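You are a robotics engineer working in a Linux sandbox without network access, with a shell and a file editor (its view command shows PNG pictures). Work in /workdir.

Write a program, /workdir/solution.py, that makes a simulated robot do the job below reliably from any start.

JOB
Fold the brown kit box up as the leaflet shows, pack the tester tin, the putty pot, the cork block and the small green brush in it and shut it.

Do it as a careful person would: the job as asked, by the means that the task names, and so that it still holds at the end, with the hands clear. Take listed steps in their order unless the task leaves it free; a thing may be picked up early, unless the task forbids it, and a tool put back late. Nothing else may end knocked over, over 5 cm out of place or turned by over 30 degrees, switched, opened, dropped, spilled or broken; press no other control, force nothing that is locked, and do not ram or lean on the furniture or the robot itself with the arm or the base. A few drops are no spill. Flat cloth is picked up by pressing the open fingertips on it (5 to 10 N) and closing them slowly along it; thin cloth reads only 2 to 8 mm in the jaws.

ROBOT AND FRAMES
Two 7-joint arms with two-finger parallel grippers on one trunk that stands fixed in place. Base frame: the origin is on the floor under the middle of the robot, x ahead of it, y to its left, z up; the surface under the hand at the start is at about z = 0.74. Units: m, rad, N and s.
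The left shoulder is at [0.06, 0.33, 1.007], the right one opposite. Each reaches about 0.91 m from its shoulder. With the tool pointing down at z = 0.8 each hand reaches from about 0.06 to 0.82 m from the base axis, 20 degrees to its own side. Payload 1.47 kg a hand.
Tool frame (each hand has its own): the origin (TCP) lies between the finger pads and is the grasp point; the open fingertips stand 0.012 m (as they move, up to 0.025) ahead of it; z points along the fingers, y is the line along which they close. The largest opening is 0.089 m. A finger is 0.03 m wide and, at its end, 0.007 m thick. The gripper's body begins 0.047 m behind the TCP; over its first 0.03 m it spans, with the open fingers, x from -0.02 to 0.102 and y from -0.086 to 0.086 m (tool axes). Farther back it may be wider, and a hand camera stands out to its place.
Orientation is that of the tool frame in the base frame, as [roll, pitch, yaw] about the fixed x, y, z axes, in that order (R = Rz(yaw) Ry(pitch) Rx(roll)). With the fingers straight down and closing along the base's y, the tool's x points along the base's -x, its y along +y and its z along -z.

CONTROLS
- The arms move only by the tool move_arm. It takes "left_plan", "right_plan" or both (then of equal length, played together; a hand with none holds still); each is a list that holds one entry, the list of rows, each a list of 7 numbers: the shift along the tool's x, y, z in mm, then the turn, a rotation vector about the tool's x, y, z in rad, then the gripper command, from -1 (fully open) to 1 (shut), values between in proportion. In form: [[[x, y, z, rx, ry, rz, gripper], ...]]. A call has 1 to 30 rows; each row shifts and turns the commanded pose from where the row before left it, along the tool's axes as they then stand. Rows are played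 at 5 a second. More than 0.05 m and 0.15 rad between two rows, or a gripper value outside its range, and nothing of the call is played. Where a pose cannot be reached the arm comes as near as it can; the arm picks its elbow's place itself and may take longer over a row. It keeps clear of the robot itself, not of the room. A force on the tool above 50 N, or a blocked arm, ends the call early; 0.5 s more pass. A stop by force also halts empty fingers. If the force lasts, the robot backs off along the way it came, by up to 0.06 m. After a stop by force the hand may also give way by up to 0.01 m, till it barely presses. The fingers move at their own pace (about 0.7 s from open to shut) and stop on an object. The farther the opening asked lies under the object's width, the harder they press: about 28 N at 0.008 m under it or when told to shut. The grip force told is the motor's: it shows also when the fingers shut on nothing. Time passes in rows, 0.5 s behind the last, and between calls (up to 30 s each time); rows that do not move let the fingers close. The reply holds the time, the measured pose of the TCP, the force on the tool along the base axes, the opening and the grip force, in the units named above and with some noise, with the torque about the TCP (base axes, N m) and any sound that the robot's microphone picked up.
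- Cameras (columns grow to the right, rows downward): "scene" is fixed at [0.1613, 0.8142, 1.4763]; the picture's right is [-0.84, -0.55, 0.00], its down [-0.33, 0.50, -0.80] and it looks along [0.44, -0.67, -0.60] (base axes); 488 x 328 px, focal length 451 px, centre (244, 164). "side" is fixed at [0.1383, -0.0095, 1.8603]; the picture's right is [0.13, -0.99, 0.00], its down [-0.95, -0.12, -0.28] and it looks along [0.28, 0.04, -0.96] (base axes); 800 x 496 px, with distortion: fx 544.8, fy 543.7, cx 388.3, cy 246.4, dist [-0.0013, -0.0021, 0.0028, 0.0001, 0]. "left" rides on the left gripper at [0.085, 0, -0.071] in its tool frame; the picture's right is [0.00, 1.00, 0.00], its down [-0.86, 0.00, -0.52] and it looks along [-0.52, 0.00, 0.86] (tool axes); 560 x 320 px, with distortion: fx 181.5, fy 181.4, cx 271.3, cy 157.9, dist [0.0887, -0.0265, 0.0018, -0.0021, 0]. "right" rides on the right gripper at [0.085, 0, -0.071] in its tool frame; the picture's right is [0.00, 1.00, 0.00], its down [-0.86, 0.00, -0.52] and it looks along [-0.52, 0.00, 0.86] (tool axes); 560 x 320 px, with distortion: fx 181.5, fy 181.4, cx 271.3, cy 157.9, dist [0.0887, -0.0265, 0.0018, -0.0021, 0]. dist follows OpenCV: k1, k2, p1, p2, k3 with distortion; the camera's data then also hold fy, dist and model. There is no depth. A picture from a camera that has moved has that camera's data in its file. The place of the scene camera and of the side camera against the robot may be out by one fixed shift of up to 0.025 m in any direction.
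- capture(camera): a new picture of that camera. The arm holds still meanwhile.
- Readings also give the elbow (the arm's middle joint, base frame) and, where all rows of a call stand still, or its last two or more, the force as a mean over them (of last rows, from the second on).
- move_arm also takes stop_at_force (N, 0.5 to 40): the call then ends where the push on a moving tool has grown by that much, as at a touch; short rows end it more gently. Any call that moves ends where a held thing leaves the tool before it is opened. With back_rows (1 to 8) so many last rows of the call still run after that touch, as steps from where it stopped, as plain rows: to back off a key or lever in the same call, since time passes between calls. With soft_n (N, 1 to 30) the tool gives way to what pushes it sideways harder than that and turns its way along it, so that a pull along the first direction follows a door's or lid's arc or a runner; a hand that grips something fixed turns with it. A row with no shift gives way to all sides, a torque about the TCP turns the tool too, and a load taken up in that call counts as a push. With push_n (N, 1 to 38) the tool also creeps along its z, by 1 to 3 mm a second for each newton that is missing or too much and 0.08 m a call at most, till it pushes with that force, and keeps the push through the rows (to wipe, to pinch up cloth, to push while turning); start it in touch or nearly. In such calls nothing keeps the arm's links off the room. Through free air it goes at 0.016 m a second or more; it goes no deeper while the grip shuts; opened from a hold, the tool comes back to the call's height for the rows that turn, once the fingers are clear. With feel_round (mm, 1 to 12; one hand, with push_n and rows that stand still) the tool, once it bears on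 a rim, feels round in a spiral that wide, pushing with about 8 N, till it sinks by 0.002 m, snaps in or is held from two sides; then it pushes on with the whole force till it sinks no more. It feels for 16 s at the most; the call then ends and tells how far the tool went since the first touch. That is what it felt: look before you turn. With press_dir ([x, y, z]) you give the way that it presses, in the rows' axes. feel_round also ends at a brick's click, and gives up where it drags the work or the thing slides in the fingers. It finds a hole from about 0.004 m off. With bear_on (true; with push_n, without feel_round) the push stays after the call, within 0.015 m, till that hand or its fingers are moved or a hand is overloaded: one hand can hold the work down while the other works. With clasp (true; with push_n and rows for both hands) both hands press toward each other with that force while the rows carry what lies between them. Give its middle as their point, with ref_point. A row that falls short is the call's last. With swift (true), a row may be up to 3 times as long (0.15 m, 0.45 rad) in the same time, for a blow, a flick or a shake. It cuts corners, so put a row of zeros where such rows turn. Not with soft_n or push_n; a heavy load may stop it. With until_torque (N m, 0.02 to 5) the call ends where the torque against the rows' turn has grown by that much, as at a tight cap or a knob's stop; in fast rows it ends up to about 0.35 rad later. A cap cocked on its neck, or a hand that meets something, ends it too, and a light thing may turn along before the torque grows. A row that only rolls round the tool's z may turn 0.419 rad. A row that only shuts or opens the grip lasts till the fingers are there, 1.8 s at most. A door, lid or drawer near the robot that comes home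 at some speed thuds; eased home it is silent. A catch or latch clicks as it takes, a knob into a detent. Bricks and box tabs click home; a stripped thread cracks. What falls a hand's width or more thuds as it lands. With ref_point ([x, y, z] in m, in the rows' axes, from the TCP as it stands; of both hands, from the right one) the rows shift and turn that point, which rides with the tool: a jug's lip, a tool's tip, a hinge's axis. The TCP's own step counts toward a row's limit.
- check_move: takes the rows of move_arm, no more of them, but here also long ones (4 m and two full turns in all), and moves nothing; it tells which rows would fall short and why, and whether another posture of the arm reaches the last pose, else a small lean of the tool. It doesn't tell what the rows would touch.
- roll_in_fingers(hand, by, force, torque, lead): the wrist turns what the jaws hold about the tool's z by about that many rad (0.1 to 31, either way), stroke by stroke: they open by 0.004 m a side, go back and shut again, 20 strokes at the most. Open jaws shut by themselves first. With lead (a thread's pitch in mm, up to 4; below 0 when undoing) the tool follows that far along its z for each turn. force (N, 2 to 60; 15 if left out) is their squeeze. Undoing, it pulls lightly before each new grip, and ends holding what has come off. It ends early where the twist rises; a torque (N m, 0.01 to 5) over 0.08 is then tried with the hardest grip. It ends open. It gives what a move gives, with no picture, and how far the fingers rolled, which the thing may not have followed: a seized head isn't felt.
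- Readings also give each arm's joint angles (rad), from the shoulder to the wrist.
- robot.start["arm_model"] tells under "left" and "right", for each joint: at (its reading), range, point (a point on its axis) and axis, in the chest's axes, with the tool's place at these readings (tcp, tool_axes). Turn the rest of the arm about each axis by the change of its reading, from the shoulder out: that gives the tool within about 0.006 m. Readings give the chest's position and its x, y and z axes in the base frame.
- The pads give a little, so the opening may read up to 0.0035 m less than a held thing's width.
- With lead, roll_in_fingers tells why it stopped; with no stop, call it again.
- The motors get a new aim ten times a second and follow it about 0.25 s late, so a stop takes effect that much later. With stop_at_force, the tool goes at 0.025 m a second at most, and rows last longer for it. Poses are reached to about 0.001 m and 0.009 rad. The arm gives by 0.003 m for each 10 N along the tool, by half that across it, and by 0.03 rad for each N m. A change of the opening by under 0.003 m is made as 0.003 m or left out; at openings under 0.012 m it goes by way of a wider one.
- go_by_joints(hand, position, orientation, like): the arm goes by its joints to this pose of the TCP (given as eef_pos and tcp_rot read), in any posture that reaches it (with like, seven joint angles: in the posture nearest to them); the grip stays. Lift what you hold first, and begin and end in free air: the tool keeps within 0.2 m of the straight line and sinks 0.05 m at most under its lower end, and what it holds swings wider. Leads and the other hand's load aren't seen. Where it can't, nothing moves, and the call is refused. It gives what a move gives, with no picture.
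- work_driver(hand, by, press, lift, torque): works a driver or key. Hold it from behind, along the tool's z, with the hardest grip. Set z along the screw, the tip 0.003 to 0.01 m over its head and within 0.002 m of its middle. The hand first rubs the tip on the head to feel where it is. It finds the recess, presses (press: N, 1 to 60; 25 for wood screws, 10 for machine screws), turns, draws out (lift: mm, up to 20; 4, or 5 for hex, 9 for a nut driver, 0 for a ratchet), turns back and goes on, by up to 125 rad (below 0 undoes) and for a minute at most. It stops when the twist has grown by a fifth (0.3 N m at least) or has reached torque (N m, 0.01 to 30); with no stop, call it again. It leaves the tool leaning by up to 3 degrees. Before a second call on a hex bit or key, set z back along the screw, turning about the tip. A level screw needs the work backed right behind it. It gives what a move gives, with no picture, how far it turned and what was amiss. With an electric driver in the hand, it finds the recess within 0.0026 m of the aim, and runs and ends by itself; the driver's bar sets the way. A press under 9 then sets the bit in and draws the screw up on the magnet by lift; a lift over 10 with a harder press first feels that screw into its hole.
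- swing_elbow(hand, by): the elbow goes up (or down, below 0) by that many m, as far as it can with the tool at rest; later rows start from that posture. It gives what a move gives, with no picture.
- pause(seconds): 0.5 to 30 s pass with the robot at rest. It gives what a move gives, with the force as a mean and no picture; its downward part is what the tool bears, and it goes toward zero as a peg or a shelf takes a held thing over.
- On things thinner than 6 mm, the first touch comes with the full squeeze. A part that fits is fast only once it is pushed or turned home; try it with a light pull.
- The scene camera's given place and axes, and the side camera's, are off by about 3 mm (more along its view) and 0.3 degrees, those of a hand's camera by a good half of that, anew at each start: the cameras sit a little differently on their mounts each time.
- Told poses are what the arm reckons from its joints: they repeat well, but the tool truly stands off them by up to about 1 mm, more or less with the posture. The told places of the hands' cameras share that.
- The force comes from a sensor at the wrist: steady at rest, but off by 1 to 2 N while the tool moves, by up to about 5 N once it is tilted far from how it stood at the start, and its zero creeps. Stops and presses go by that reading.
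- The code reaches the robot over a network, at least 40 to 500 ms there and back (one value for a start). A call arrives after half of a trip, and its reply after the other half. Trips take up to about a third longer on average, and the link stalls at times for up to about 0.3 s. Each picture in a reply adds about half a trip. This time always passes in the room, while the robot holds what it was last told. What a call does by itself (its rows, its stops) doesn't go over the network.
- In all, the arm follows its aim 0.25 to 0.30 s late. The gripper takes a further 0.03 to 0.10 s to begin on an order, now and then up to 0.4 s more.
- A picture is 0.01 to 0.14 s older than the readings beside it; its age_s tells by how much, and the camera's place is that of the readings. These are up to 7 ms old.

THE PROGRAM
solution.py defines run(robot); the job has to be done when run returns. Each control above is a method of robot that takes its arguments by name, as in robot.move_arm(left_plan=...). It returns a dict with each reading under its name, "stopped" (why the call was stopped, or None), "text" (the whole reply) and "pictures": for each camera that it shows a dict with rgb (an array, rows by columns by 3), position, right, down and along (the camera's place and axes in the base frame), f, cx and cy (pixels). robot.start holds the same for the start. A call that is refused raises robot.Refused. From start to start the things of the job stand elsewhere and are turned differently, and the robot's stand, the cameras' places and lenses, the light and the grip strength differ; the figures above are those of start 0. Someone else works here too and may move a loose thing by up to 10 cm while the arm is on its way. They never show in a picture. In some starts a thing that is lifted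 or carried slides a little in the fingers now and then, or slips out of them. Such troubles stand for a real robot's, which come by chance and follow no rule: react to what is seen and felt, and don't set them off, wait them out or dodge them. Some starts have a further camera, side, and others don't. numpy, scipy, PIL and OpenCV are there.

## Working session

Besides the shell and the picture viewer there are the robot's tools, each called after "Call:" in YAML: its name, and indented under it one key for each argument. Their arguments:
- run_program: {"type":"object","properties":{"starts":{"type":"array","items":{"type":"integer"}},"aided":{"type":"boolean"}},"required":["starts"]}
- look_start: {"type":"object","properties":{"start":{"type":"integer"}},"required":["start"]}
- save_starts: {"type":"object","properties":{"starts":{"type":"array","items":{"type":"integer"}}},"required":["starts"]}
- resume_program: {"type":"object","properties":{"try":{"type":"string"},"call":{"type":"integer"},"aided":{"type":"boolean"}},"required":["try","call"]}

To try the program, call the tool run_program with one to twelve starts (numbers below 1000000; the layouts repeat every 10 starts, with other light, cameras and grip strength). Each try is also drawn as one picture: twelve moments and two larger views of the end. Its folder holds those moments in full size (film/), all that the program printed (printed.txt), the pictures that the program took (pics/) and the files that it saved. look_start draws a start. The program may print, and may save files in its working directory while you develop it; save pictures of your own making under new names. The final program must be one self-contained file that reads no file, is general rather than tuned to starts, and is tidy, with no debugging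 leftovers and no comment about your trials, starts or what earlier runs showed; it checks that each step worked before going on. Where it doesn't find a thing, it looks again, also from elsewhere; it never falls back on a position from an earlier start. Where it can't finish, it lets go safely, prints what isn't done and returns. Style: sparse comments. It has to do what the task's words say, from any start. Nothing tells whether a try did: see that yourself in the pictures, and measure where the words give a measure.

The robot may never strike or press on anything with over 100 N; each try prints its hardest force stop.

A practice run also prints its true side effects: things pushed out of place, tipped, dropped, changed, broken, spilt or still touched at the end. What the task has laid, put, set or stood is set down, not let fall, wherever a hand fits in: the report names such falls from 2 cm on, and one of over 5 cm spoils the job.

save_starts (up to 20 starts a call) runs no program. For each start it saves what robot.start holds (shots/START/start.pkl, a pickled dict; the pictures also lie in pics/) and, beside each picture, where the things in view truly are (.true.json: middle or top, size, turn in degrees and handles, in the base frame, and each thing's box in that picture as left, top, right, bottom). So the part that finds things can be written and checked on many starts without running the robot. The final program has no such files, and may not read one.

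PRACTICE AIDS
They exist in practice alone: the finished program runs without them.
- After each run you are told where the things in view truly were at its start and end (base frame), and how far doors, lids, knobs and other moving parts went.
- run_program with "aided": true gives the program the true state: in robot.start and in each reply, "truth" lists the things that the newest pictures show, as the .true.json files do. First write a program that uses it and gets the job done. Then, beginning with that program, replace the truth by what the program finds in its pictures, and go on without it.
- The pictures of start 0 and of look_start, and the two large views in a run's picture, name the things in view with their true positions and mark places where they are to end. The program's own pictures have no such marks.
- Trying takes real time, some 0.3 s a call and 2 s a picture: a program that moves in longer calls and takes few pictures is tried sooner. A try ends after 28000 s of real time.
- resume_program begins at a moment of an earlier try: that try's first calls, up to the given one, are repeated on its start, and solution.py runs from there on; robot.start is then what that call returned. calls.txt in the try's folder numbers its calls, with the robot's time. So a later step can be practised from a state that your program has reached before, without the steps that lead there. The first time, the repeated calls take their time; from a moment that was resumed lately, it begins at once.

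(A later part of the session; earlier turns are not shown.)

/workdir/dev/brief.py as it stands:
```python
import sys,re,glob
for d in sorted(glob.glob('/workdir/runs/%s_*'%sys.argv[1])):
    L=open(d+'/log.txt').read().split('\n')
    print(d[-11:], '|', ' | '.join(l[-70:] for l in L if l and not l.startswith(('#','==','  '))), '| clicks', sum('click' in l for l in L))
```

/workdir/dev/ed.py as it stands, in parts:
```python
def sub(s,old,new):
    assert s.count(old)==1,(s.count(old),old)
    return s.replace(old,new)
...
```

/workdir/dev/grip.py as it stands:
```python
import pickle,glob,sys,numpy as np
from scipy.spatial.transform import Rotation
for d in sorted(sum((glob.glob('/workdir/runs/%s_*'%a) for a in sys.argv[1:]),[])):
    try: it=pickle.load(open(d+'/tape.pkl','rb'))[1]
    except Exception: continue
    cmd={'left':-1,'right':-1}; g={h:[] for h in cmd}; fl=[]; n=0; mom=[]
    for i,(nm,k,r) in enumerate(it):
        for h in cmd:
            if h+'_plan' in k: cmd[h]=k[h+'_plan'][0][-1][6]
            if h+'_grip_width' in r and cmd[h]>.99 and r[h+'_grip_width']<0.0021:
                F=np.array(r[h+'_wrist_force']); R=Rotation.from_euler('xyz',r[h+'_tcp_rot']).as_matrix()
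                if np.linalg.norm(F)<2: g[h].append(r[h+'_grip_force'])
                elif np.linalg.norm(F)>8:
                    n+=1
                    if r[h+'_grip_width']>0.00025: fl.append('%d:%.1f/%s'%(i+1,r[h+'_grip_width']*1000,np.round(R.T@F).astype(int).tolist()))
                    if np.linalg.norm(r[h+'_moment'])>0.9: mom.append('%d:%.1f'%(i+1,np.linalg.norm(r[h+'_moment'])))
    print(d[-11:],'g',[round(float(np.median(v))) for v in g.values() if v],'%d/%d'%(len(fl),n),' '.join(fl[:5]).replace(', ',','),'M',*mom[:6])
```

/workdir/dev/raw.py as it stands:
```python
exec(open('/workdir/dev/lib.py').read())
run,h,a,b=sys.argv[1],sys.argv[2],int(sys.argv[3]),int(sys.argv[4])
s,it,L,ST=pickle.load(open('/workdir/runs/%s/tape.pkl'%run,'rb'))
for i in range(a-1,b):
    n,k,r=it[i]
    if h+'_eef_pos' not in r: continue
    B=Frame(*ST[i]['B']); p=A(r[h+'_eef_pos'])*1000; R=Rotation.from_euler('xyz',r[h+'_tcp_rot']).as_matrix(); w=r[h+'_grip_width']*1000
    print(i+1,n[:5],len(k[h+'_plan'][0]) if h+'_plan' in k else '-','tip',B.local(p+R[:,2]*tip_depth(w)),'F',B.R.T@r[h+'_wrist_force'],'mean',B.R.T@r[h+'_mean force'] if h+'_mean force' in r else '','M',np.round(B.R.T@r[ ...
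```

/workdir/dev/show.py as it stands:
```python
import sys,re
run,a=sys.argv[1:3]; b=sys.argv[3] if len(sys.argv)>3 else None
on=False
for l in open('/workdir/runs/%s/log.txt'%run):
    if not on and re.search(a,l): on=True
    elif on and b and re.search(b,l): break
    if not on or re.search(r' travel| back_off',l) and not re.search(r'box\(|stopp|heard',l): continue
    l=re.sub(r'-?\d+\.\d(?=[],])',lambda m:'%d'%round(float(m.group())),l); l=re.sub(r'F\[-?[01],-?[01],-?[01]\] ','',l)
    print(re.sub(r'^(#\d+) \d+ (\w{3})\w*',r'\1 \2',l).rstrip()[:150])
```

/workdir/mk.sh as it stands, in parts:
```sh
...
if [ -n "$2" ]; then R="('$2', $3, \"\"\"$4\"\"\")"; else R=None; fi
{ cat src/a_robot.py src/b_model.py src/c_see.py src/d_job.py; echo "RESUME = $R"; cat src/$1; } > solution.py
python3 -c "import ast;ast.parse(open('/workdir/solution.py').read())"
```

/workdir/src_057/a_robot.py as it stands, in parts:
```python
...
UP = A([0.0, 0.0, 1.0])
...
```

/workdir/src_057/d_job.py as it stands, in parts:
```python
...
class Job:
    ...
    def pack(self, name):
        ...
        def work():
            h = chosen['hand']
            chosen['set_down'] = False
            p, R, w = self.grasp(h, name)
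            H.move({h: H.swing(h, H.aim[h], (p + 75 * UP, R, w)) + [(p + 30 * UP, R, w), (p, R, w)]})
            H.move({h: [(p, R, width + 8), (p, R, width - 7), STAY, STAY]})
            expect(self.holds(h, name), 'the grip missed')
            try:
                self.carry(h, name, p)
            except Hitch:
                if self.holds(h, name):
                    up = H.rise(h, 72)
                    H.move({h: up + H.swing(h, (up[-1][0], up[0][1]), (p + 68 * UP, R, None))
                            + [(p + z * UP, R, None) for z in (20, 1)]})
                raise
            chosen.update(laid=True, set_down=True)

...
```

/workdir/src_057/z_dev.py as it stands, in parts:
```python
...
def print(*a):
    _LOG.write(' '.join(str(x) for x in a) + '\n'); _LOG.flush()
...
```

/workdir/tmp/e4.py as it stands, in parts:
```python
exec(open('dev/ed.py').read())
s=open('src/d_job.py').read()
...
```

Call:
run_program:
  starts: [69,68,63,61]

```text
start 69: the program ran to its end; ended at 516 s after 246 calls; force stops 0; side effects: none; picture: runs/057_start69/film.png
truly, at the start (base frame, m): brown kit box middle [0.457, 0.085, 0.741], turned -105.0 degrees; tester tin middle [0.377, 0.361, 0.751], turned -52.0 degrees; brown kit box inside top [0.458, 0.085, 0.743], turned -105.0 degrees; putty pot middle [0.377, -0.151, 0.751], turned -13.0 degrees; cork block middle [0.489, 0.372, 0.75], turned 56.0 degrees; small green brush middle [0.513, -0.281, 0.748], turned 57.0 degrees; brown kit box right side middle [0.423, -0.041, 0.741], turned to 0.0 degrees (shut 90.0, open 0.0); brown kit box right back ear middle [0.521, -0.067, 0.741], turned to 0.0 degrees (shut 90.0, open 0.0); brown kit box right front ear middle [0.324, -0.015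, 0.741], turned to -0.0 degrees (shut 90.0, open 0.0); brown kit box right lid wing middle [0.62, -0.082, 0.741], turned to 0.0 degrees (shut 90.0, open 0.0); brown kit box left front ear middle [0.391, 0.238, 0.741], turned to -0.0 degrees (shut 90.0, open 0.0); brown kit box left side middle [0.49, 0.212, 0.741], turned to 0.0 degrees (shut 90.0, open 0.0); brown kit box back wall middle [0.555, 0.06, 0.741], turned to -0.0 degrees (shut 90.0, open 0.0); brown kit box front wall middle [0.359, 0.111, 0.741], turned to -0.0 degrees (shut 90.0, open 0.0); brown kit box wall top middle [0.332, 0.118, 0.741], turned to -0.0 degrees (shut 90.0, open 0.0); brown kit box inner wall middle [0.305, 0.125, 0.741], turned to -0.0 degrees (shut 90.0, open 0.0)
truly, at the end (base frame, m): brown kit box middle [0.464, -0.045, 0.741], turned -93.0 degrees; tester tin middle [0.46, 0.022, 0.754], turned -91.0 degrees; brown kit box inside top [0.466, -0.045, 0.743], turned -93.0 degrees; putty pot middle [0.453, -0.112, 0.754], turned 13.0 degrees; cork block middle [0.444, -0.047, 0.753], turned 177.0 degrees; small green brush middle [0.51, -0.05, 0.751], turned 87.0 degrees; brown kit box wall top middle [0.391, -0.041, 0.791], turned to 87.5 degrees (shut 90.0, open 0.0); brown kit box lid flap middle [0.399, -0.041, 0.769], turned to 86.5 degrees (shut 90.0, open 0.0); brown kit box lid middle [0.472, -0.045, 0.79], turned to 93.2 degrees (shut 90.0, open 0.0); brown kit box front wall middle [0.388, -0.041, 0.766], turned to 89.4 degrees (shut 90.0, open 0.0); brown kit box inner wall middle [0.395, -0.041, 0.767], turned to 91.6 degrees (shut 90.0, open 0.0); brown kit box left front ear middle [0.395, 0.036, 0.765], turned to 89.6 degrees (shut 90.0, open 0.0); brown kit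 box right front ear middle [0.387, -0.117, 0.765], turned to 89.6 degrees (shut 90.0, open 0.0); brown kit box right lid wing middle [0.463, -0.146, 0.771], turned to 92.6 degrees (shut 90.0, open 0.0); brown kit box left lid wing middle [0.474, 0.055, 0.771], turned to 94.8 degrees (shut 90.0, open 0.0); brown kit box right side middle [0.459, -0.151, 0.766], turned to 91.4 degrees (shut 90.0, open 0.0)
truly, parts that move: brown kit box right side turns from 90 (shut) to 0 (open) degrees: 0 at the start, 0 to 153.6 on the way, 91.4 at the end; brown kit box right back ear turns from 90 (shut) to 0 (open) degrees: 0 at the start, -55.1 to 168.1 on the way, 89.5 at the end; brown kit box right front ear turns from 90 (shut) to 0 (open) degrees: -0 at the start, -55.1 to 167.2 on the way, 89.6 at the end; brown kit box right lid wing turns from 90 (shut) to 0 (open) degrees: 0 at the start, 0 to 156.7 on the way, 92.6 at the end; brown kit box left front ear turns from 90 (shut) to 0 (open) degrees: -0 at the start, -53.2 to 167.9 on the way, 89.6 at the end; brown kit box left side turns from 90 (shut) to 0 (open) degrees: 0 at the start, 0 to 153.1 on the way, 91.4 at the end; brown kit box back wall turns from 90 (shut) to 0 (open) degrees: -0 at the start, -0.3 to 90.5 on the way, 87.5 at the end; brown kit box front wall turns from 90 (shut) to 0 (open) degrees: -0 at the start, -0 to 90.6 on the way, 89.4 at the end

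start 68: the program ran to its end; ended at 578 s after 254 calls; force stops 0; side effects: none; picture: runs/057_start68/film.png
truly, at the start (base frame, m): brown kit box middle [0.519, -0.129, 0.741], turned -89.0 degrees; tester tin middle [0.36, 0.149, 0.751], turned -139.0 degrees; brown kit box inside top [0.521, -0.129, 0.743], turned -89.0 degrees; putty pot middle [0.341, -0.325, 0.751], turned -12.0 degrees; cork block middle [0.511, 0.165, 0.75], turned -37.0 degrees; small green brush middle [0.476, -0.387, 0.748], turned 41.0 degrees; brown kit box left front ear middle [0.415, 0.0, 0.741], turned to -0.0 degrees (shut 90.0, open 0.0); brown kit box left side middle [0.517, 0.002, 0.741], turned to 0.0 degrees (shut 90.0, open 0.0); brown kit box left back ear middle [0.618, 0.003, 0.741], turned to 0.0 degrees (shut 90.0, open 0.0); brown kit box front wall middle [0.418, -0.131, 0.741], turned to -0.0 degrees (shut 90.0, open 0.0); brown kit box wall top middle [0.39, -0.132, 0.741], turned to -0.0 degrees (shut 90.0, open 0.0); brown kit box inner wall middle [0.363, -0.132, 0.741], turned to -0.0 degrees (shut 90.0, open 0.0); brown kit box back wall middle [0.621, -0.128, 0.741], turned to -0.0 degrees (shut 90.0, open 0.0); brown kit box left lid wing middle [0.718, -0.005, 0.741], turned to 0.0 degrees (shut 90.0, open 0.0); brown kit box right side middle [0.522, -0.261, 0.741], turned to 0.0 degrees (shut 90.0, open 0.0); brown kit box right front ear middle [0.419, -0.262, 0.741], turned to -0.0 degrees (shut 90.0, open 0.0)
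truly, at the end (base frame, m): brown kit box middle [0.468, -0.079, 0.741], turned -94.0 degrees; tester tin middle [0.464, -0.013, 0.754], turned -166.0 degrees; brown kit box inside top [0.47, -0.079, 0.743], turned -94.0 degrees; putty pot middle [0.458, -0.148, 0.754], turned 11.0 degrees; cork block middle [0.449, -0.08, 0.753], turned -4.0 degrees; small green brush middle [0.514, -0.083, 0.751], turned 86.0 degrees; brown kit box wall top middle [0.395, -0.074, 0.791], turned to 85.9 degrees (shut 90.0, open 0.0); brown kit box lid flap middle [0.403, -0.075, 0.769], turned to 86.5 degrees (shut 90.0, open 0.0); brown kit box inner wall middle [0.398, -0.075, 0.767], turned to 93.2 degrees (shut 90.0, open 0.0); brown kit box lid middle [0.475, -0.079, 0.79], turned to 93.2 degrees (shut 90.0, open 0.0); brown kit box front wall middle [0.391, -0.074, 0.766], turned to 89.4 degrees (shut 90.0, open 0.0); brown kit box left front ear middle [0.399, 0.002, 0.765], turned to 89.6 degrees (shut 90.0, open 0.0); brown kit box right front ear middle [0.39, -0.151, 0.765], turned to 89.6 degrees (shut 90.0, open 0.0); brown kit box left lid wing middle [0.478, 0.021, 0.771], turned to 94.6 degrees (shut 90.0, open 0.0); brown kit box right lid wing middle [0.466, -0.18, 0.771], turned to 93.6 degrees (shut 90.0, open 0.0); brown kit box right side middle [0.462, -0.185, 0.766], turned to 91.5 degrees (shut 90.0, open 0.0)
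truly, parts that move: brown kit box left front ear turns from 90 (shut) to 0 (open) degrees: -0 at the start, -51.2 to 166.4 on the way, 89.6 at the end; brown kit box left side turns from 90 (shut) to 0 (open) degrees: 0 at the start, 0 to 152.5 on the way, 91.1 at the end; brown kit box left back ear turns from 90 (shut) to 0 (open) degrees: 0 at the start, -51.2 to 164.9 on the way, 89.5 at the end; brown kit box front wall turns from 90 (shut) to 0 (open) degrees: -0 at the start, -0 to 90.6 on the way, 89.4 at the end; brown kit box wall top turns from 90 (shut) to 0 (open) degrees: -0 at the start, -0 to 94.5 on the way, 85.9 at the end; brown kit box inner wall turns from 90 (shut) to 0 (open) degrees: -0 at the start, -0 to 109 on the way, 93.2 at the end; brown kit box back wall turns from 90 (shut) to 0 (open) degrees: -0 at the start, -0.2 to 90.4 on the way, 87.5 at the end; brown kit box left lid wing turns from 90 (shut) to 0 (open) degrees: 0 at the start, 0 to 160.6 on the way, 94.6 at the end

start 63: the program ran to its end; ended at 655 s after 279 calls; force stops 0; side effects: none; picture: runs/057_start63/film.png
truly, at the start (base frame, m): brown kit box middle [0.458, 0.037, 0.741], turned -77.0 degrees; tester tin middle [0.407, 0.314, 0.751], turned 87.0 degrees; brown kit box inside top [0.46, 0.037, 0.743], turned -77.0 degrees; putty pot middle [0.403, -0.27, 0.751], turned -74.0 degrees; cork block middle [0.527, 0.262, 0.75], turned -27.0 degrees; small green brush middle [0.545, -0.224, 0.748], turned -113.0 degrees; brown kit box left side middle [0.43, 0.165, 0.741], turned to 0.0 degrees (shut 90.0, open 0.0); brown kit box left back ear middle [0.528, 0.187, 0.741], turned to 0.0 degrees (shut 90.0, open 0.0); brown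 kit box left front ear middle [0.33, 0.142, 0.741], turned to -0.0 degrees (shut 90.0, open 0.0); brown kit box right front ear middle [0.387, -0.113, 0.741], turned to -0.0 degrees (shut 90.0, open 0.0); brown kit box right side middle [0.487, -0.091, 0.741], turned to 0.0 degrees (shut 90.0, open 0.0); brown kit box back wall middle [0.557, 0.059, 0.741], turned to -0.0 degrees (shut 90.0, open 0.0); brown kit box front wall middle [0.36, 0.015, 0.741], turned to -0.0 degrees (shut 90.0, open 0.0); brown kit box wall top middle [0.332, 0.009, 0.741], turned to -0.0 degrees (shut 90.0, open 0.0); brown kit box left lid wing middle [0.627, 0.199, 0.741], turned to 0.0 degrees (shut 90.0, open 0.0); brown kit box inner wall middle [0.306, 0.003, 0.741], turned to -0.0 degrees (shut 90.0, open 0.0)
truly, at the end (base frame, m): brown kit box middle [0.468, -0.04, 0.741], turned -93.0 degrees; tester tin middle [0.463, 0.026, 0.754], turned 51.0 degrees; brown kit box inside top [0.47, -0.04, 0.743], turned -93.0 degrees; putty pot middle [0.457, -0.108, 0.754], turned -43.0 degrees; cork block middle [0.447, -0.041, 0.753], turned -3.0 degrees; small green brush middle [0.51, -0.041, 0.751], turned -93.0 degrees; brown kit box wall top middle [0.395, -0.036, 0.791], turned to 87.4 degrees (shut 90.0, open 0.0); brown kit box lid flap middle [0.403, -0.037, 0.768], turned to 86.1 degrees (shut 90.0, open 0.0); brown kit box front wall middle [0.392, -0.036, 0.766], turned to 89.4 degrees (shut 90.0, open 0.0); brown kit box inner wall middle [0.399, -0.036, 0.767], turned to 91.8 degrees (shut 90.0, open 0.0); brown kit box lid middle [0.475, -0.041, 0.789], turned to 93.6 degrees (shut 90.0, open 0.0); brown kit box left front ear middle [0.399, 0.04, 0.765], turned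 to 89.6 degrees (shut 90.0, open 0.0); brown kit box right front ear middle [0.391, -0.113, 0.765], turned to 89.6 degrees (shut 90.0, open 0.0); brown kit box right lid wing middle [0.467, -0.141, 0.77], turned to 93.6 degrees (shut 90.0, open 0.0); brown kit box left lid wing middle [0.478, 0.06, 0.77], turned to 94.3 degrees (shut 90.0, open 0.0); brown kit box right side middle [0.462, -0.146, 0.766], turned to 91.4 degrees (shut 90.0, open 0.0)
truly, parts that move: brown kit box left side turns from 90 (shut) to 0 (open) degrees: 0 at the start, 0 to 154.4 on the way, 91.4 at the end; brown kit box left back ear turns from 90 (shut) to 0 (open) degrees: 0 at the start, -57.8 to 171.3 on the way, 89.5 at the end; brown kit box left front ear turns from 90 (shut) to 0 (open) degrees: -0 at the start, -57.9 to 167.2 on the way, 89.6 at the end; brown kit box right front ear turns from 90 (shut) to 0 (open) degrees: -0 at the start, -54.3 to 167.6 on the way, 89.6 at the end; brown kit box right side turns from 90 (shut) to 0 (open) degrees: 0 at the start, 0 to 153.4 on the way, 91.4 at the end; brown kit box back wall turns from 90 (shut) to 0 (open) degrees: -0 at the start, -0.8 to 90.6 on the way, 87.5 at the end; brown kit box front wall turns from 90 (shut) to 0 (open) degrees: -0 at the start, -0 to 90.7 on the way, 89.4 at the end; brown kit box wall top turns from 90 (shut) to 0 (open) degrees: -0 at the start, -0 to 97.9 on the way, 87.4 at the end

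start 61: the program ran to its end; ended at 567 s after 245 calls; force stops 0; side effects: none; picture: runs/057_start61/film.png
truly, at the start (base frame, m): brown kit box middle [0.465, -0.046, 0.741], turned -98.0 degrees; tester tin middle [0.372, 0.168, 0.751], turned -18.0 degrees; brown kit box inside top [0.467, -0.046, 0.743], turned -98.0 degrees; putty pot middle [0.363, -0.247, 0.751], turned -178.0 degrees; cork block middle [0.519, 0.255, 0.75], turned -18.0 degrees; small green brush middle [0.544, -0.344, 0.748], turned 179.0 degrees; brown kit box right back ear middle [0.546, -0.19, 0.741], turned to 0.0 degrees (shut 90.0, open 0.0); brown kit box right side middle [0.446, -0.176, 0.741], turned to 0.0 degrees (shut 90.0, open 0.0); brown kit box left side middle [0.483, 0.084, 0.741], turned to 0.0 degrees (shut 90.0, open 0.0); brown kit box left front ear middle [0.382, 0.098, 0.741], turned to -0.0 degrees (shut 90.0, open 0.0); brown kit box right lid wing middle [0.646, -0.193, 0.741], turned to 0.0 degrees (shut 90.0, open 0.0); brown kit box right front ear middle [0.345, -0.161, 0.741], turned to -0.0 degrees (shut 90.0, open 0.0); brown kit box back wall middle [0.565, -0.06, 0.741], turned to -0.0 degrees (shut 90.0, open 0.0); brown kit box left back ear middle [0.583, 0.07, 0.741], turned to 0.0 degrees (shut 90.0, open 0.0); brown kit box front wall middle [0.365, -0.032, 0.741], turned to -0.0 degrees (shut 90.0, open 0.0); brown kit box wall top middle [0.337, -0.028, 0.741], turned to -0.0 degrees (shut 90.0, open 0.0)
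truly, at the end (base frame, m): brown kit box middle [0.469, -0.037, 0.741], turned -93.0 degrees; tester tin middle [0.465, 0.029, 0.754], turned -53.0 degrees; brown kit box inside top [0.47, -0.037, 0.743], turned -93.0 degrees; putty pot middle [0.458, -0.105, 0.754], turned -151.0 degrees; cork block middle [0.45, -0.037, 0.753], turned -3.0 degrees; small green brush middle [0.514, -0.038, 0.751], turned -93.0 degrees; brown kit box wall top middle [0.395, -0.034, 0.791], turned to 88.3 degrees (shut 90.0, open 0.0); brown kit box lid flap middle [0.403, -0.034, 0.768], turned to 86.4 degrees (shut 90.0, open 0.0); brown kit box front wall middle [0.392, -0.034, 0.766], turned to 89.4 degrees (shut 90.0, open 0.0); brown kit box inner wall middle [0.399, -0.034, 0.767], turned to 90.8 degrees (shut 90.0, open 0.0); brown kit box lid middle [0.476, -0.037, 0.79], turned to 93.3 degrees (shut 90.0, open 0.0); brown kit box left front ear middle [0.399, 0.043, 0.765], turned to 89.6 degrees (shut 90.0, open 0.0); brown kit box right front ear middle [0.392, -0.11, 0.765], turned to 89.6 degrees (shut 90.0, open 0.0); brown kit box right lid wing middle [0.468, -0.138, 0.771], turned to 92.3 degrees (shut 90.0, open 0.0); brown kit box left lid wing middle [0.477, 0.063, 0.771], turned to 95.1 degrees (shut 90.0, open 0.0); brown kit box right side middle [0.464, -0.143, 0.766], turned to 91.2 degrees (shut 90.0, open 0.0)
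truly, parts that move: brown kit box right back ear turns from 90 (shut) to 0 (open) degrees: 0 at the start, -51.5 to 165.4 on the way, 89.5 at the end; brown kit box right side turns from 90 (shut) to 0 (open) degrees: 0 at the start, 0 to 152.6 on the way, 91.2 at the end; brown kit box left side turns from 90 (shut) to 0 (open) degrees: 0 at the start, 0 to 152.8 on the way, 91.3 at the end; brown kit box left front ear turns from 90 (shut) to 0 (open) degrees: -0 at the start, -52.2 to 167.2 on the way, 89.6 at the end; brown kit box right lid wing turns from 90 (shut) to 0 (open) degrees: 0 at the start, 0 to 156.4 on the way, 92.3 at the end; brown kit box right front ear turns from 90 (shut) to 0 (open) degrees: -0 at the start, -51.6 to 167.5 on the way, 89.6 at the end; brown kit box back wall turns from 90 (shut) to 0 (open) degrees: -0 at the start, -0.1 to 90.6 on the way, 87.5 at the end; brown kit box left back ear turns from 90 (shut) to 0 (open) degrees: 0 at the start, -52.1 to 172 on the way, 89.5 at the end
```

```bash
cd /workdir; python3 dev/brief.py 057; python3 dev/grip.py 057
```

```text
057_start61 | survey | The box is folded, packed and shut. | clicks 1
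057_start63 | survey | packing the tester tin: it slipped out | survey | The box is folded, packed and shut. | clicks 1
057_start68 | survey | e held thing left the tool; the commanded pose is now the measured one | The box is folded, packed and shut. | clicks 1
057_start69 | survey | The box is folded, packed and shut. | clicks 1
057_start61 g [23, 22] 0/81  M
057_start63 g [13, 16] 0/85  M
057_start68 g [21, 21] 0/85  M
057_start69 g [23, 23] 0/84  M
```

```bash
cd /workdir && python3 dev/show.py 057_start63 '== packing the tester' '== packing the putty' | cut -c1-150; grep -B8 -A22 "^[a-z].*held thing" runs/057_start68/log.txt | cut -c1-130
```

```text
== packing the tester tin
  look [471.9  10.5  -1] sup 0.47
  thing tester tin [-71.2 302] -25 clarity 1.08
#169 wor L[-72,303,15] w80
#170 wor L[-72,303,8] w54
#171 car L[-72,303,78] w51
packing the tester tin: it slipped out
  look [472.3   9.7  -1] sup 0.45
  thing tester tin [-61.9 305] -38 clarity 1.08
#179 wor L[-62,305,16] w80
#180 wor L[-62,306,8] w54
#181 car L[-63,306,76] w54
#182 car L[-6,64,78] w54
#183 car L[-6,64,12] w54
#184 car L[-7,65,84] w65
  look [474.    9.5  -1] sup 0.39
  thing tester tin [-6.6 68. ] -12 clarity 0.98
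== packing the tester tin
#162 407 travel L[-100.3,265.6,235.7] F[-0.3,-0.0,0.1] R[-86.8,-113.4,234.7] F[-0.3,0.2,-0.1] q[1.1,0.1,-0.7,1.8,-3.1,-1.2,2.4] 
#165 418 travel L[-119.7,225.6,122.3] F[0.1,0.6,0.5] w89 R[50.3,-230.3,170.6] F[-0.3,0.4,0.0] w89 
  look [470.3 -80.5   0.3] sup 0.44 
  thing tester tin [-118.1  223.9] -11 clarity 1.08 
#168 421 work L[-118.0,223.5,16.0] F[-0.0,0.1,0.3] w80 
#169 423 work L[-118.0,223.3,9.0] F[0.1,0.3,0.4] w53 
#170 424 carry L[-118.3,223.7,76.4] F[0.1,0.2,0.3] w47 R[49.9,-230.2,170.2] F[-0.4,0.3,0.1] w89 stopped in row 3 (left hand): the 
packing the tester tin: stopped in row 3 (left hand): the held thing left the tool; the commanded pose is now the measured one
#171 426 back_off L[-118.2,224.0,80.3] F[0.1,0.3,0.3] w67 R[49.9,-230.2,170.2] F[-0.4,0.2,0.1] w89 
#172 428 back_off L[-118.4,223.9,119.4] F[-0.3,-0.2,0.3] w67 R[50.1,-230.3,171.2] F[-0.4,0.3,0.0] w89 
#174 431 travel L[-99.8,266.3,235.5] F[0.1,0.2,0.1] R[-87.0,-113.7,236.6] F[-0.2,-0.0,-0.1] 
#175 433 travel L[-118.5,224.0,123.3] F[0.1,0.4,0.4] w89 R[50.0,-230.1,170.3] F[-0.2,0.2,0.1] w89 
  look [469.2 -81.3   0.9] sup 0.42 
  thing tester tin [-113.5  224.1] -11 clarity 1.08 
#178 436 work L[-113.7,224.7,14.7] F[-0.0,0.4,0.5] w80 
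#179 438 work L[-113.3,224.0,8.6] F[0.0,0.3,0.6] w53 
#180 439 carry L[-113.3,224.1,77.0] F[0.3,0.1,-0.5] w53 
#181 441 carry L[-5.2,64.3,77.8] F[0.5,0.4,-0.2] w53 
#182 443 carry L[-5.8,64.1,11.8] F[-0.0,0.2,-0.2] w53 
#183 445 carry L[-6.4,64.4,84.0] F[-0.1,0.3,0.3] w64 
#184 447 travel L[-5.8,63.9,122.5] F[0.1,0.4,0.4] w89 R[49.8,-229.8,169.9] F[-0.5,0.2,0.3] w89 
  look [470.9 -79.4  -2. ] sup 0.40 
  thing tester tin [-6.1 67.5] -55 clarity 0.96 
== packing the putty pot
#187 452 travel L[49.8,229.8,170.9] F[-0.1,-0.0,0.3] w89 R[-121.3,-247.5,123.1] F[-0.6,0.3,0.1] w89 
  look [470.8 -77.6  -1.7] sup 0.45 
  thing putty pot [-119.6 -249.7] -37 clarity 1.11 
#190 455 work R[-119.5,-249.9,13.8] F[-0.3,0.1,-0.1] w75 
#191 457 work R[-118.9,-249.4,8.1] F[-0.3,0.3,0.2] w47 
#192 459 carry R[-119.4,-249.5,76.0] F[-0.5,0.2,-0.7] w47 
```

View /workdir/runs/057_start63/film.png

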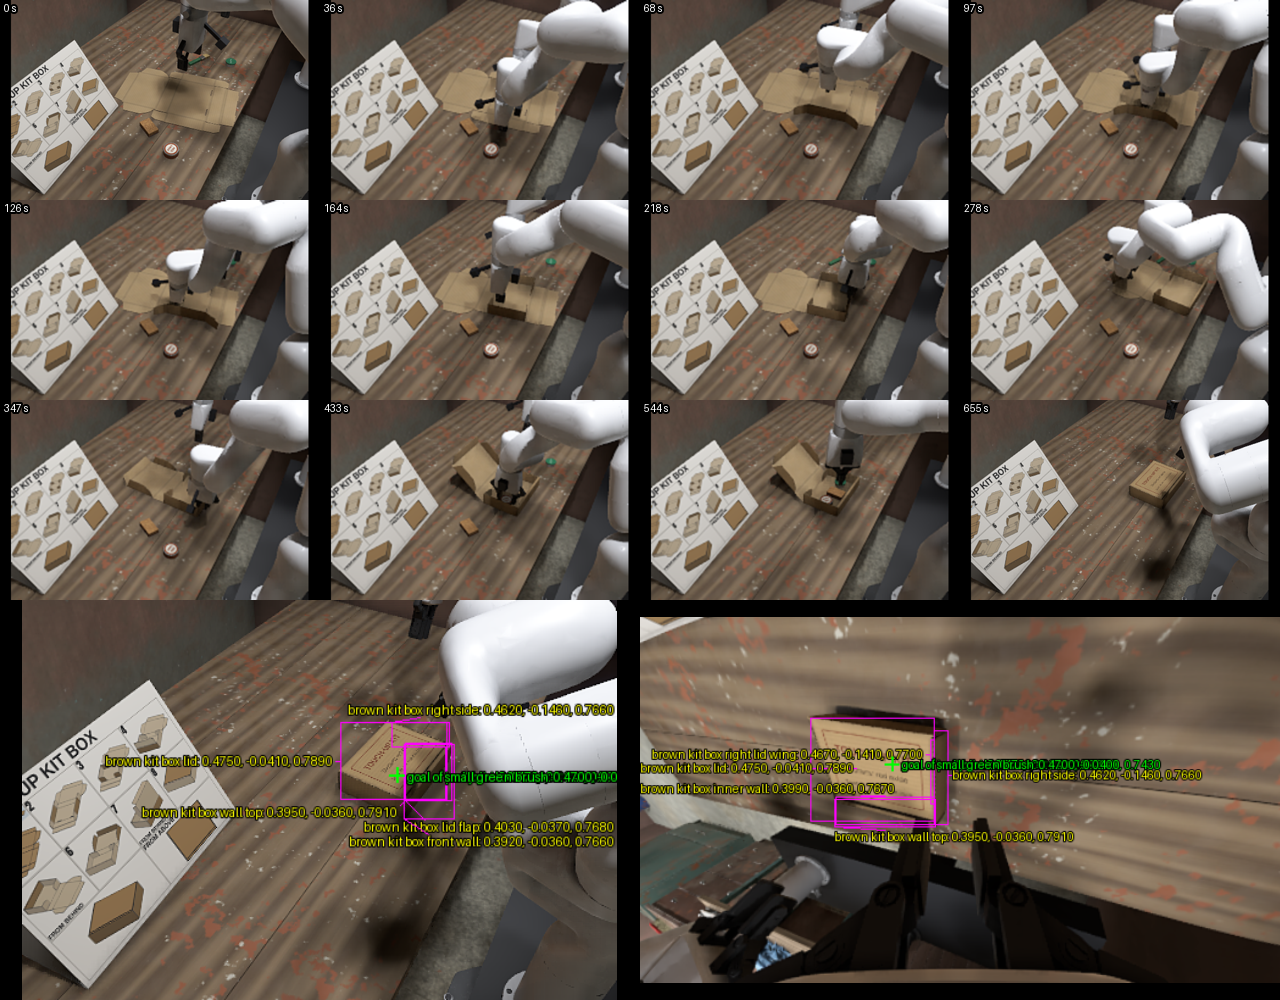

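```bash
cd /workdir && grep -l "packing" runs/0[3-5]*/log.txt | wc -l; grep -H "^packing.*:" runs/0[3-5]*/log.txt | cut -c1-120; grep -h "thud" runs/05*/log.txt runs/04[89]*/log.txt | cut -c1-160 | head; python3 dev/raw.py 057_start63 left 169 171;  python3 dev/raw.py 057_start63 left 179 182; python3 dev/raw.py 057_start68 left 168 170; python3 dev/raw.py 057_start68 left 179 180
```

```text
26
runs/045_start2/log.txt:packing the putty pot: stopped in row 3 (right hand): the held thing left the tool; the commande
runs/045_start2/log.txt:packing the small green brush: stopped in row 5 (right hand): the held thing left the tool; the 
runs/047_start5/log.txt:packing the cork block: stopped in row 16 (left hand): the held thing left the tool; the command
runs/047_start8/log.txt:packing the putty pot: the grip missed
runs/057_start63/log.txt:packing the tester tin: it slipped out
runs/057_start68/log.txt:packing the tester tin: stopped in row 3 (left hand): the held thing left the tool; the command
169 move_ 3 tip [-71.7 303.2  15. ] F [-0.1 -0.1  0.3] mean  M [0.01, -0.01, -0.01] w80.0 g0 q [0.3, 0.0, -0.3, 2.7, 0.0, 0.4, -1.1] 
170 move_ 4 tip [-71.9 303.2   8.5] F [-0.   0.1  0.5] mean [0.1 0.1 0.4] M [0.0, -0.02, 0.0] w54.0 g22 q  
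171 move_ 3 tip [-71.8 302.9  77.7] F [0.3 0.  0. ] mean  M [-0.0, 0.03, 0.0] w51.2 g3 q  
179 move_ 3 tip [-61.5 305.4  15.8] F [ 0.2 -0.1  0.8] mean  M [0.02, 0.02, -0.01] w80.4 g0 q [0.3, 0.1, -0.3, 2.7, 0.0, 0.4, -1.1] 
180 move_ 4 tip [-62.2 305.5   8.5] F [0.  0.  0.7] mean [0.  0.  0.4] M [0.03, 0.03, 0.0] w53.6 g21 q  
181 move_ 3 tip [-63.  306.   76.1] F [ 0.3  0.1 -1. ] mean  M [-0.0, 0.03, 0.0] w53.6 g21 q  
182 move_ 7 tip [-6.3 63.7 78. ] F [-0.   0.3 -0.5] mean  M [-0.03, -0.01, -0.01] w53.6 g21 q  
168 move_ 3 tip [-118.   223.5   16. ] F [-0.   0.1  0.3] mean  M [-0.01, 0.01, -0.01] w80.0 g0 q [0.5, 0.0, 0.1, 2.7, -0.0, 0.4, -0.5] 
169 move_ 4 tip [-118.   223.3    9. ] F [0.3 0.5 0.6] mean [0.1 0.3 0.4] M [-0.05, 0.05, -0.01] w52.8 g23 q  
170 move_ 3 tip [-118.3  223.7   76.4] F [0.1 0.2 0.3] mean  M [-0.01, 0.01, -0.01] w46.7 g0 q  STOP
179 move_ 4 tip [-113.3  224.     8.6] F [0.3 0.1 0.5] mean [0.  0.3 0.6] M [-0.02, 0.03, 0.0] w52.8 g25 q [0.4, 0.0, 0.1, 2.7, -0.0, 0.4, -0.5] 
180 move_ 3 tip [-113.3  224.1   77. ] F [ 0.3  0.1 -0.5] mean  M [-0.01, 0.05, 0.0] w52.8 g25 q  
```

```bash
cd /workdir && cat > tmp/e5.py <<'EOF'
exec(open('dev/ed.py').read())
s=open('src/d_job.py').read()
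s=sub(s,"(p + 75 * UP, R, w)) + [(p + 30 * UP, R, w), (p, R, w)]})","(p + 75 * UP, R, w)) + [(p + z * UP, R, w) for z in (32, 16, 7, 0)]})")
open('src/d_job.py','w').write(s)
EOF
python3 tmp/e5.py; ./mk.sh z_dev.py; cat src/a_robot.py src/b_model.py src/c_see.py src/d_job.py > tmp/final.py; python3 -m pyflakes tmp/final.py; python3 - <<'EOF'
import ast,re,collections
s=open('/workdir/tmp/final.py').read(); t=ast.parse(s)
c=collections.Counter(re.findall(r'\w+',s))
for n in ast.walk(t):
    if isinstance(n,(ast.FunctionDef,ast.ClassDef)) and c[n.name]<2: print('unused',n.name)
    if isinstance(n,ast.Name) and c[n.id]<2: print('once',n.id)
    if isinstance(n,ast.FunctionDef):
        names=collections.Counter(x.id for x in ast.walk(n) if isinstance(x,ast.Name))
        loads={x.id for x in ast.walk(n) if isinstance(x,ast.Name) and isinstance(x.ctx,ast.Load)}
        for a in n.args.args:
            if a.arg not in loads and a.arg!='self': print('arg',n.name,a.arg)
        for x in names:
            if x not in loads and x!='_': print('var',n.name,x)
print(max(map(len,s.split('\n'))), len(s.split('\n')))
EOF
```

```text
unused run
var candidates x0
once staticmethod
once enumerate
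once bool
once str
133 1539
python3.13: No module named pyflakes
```

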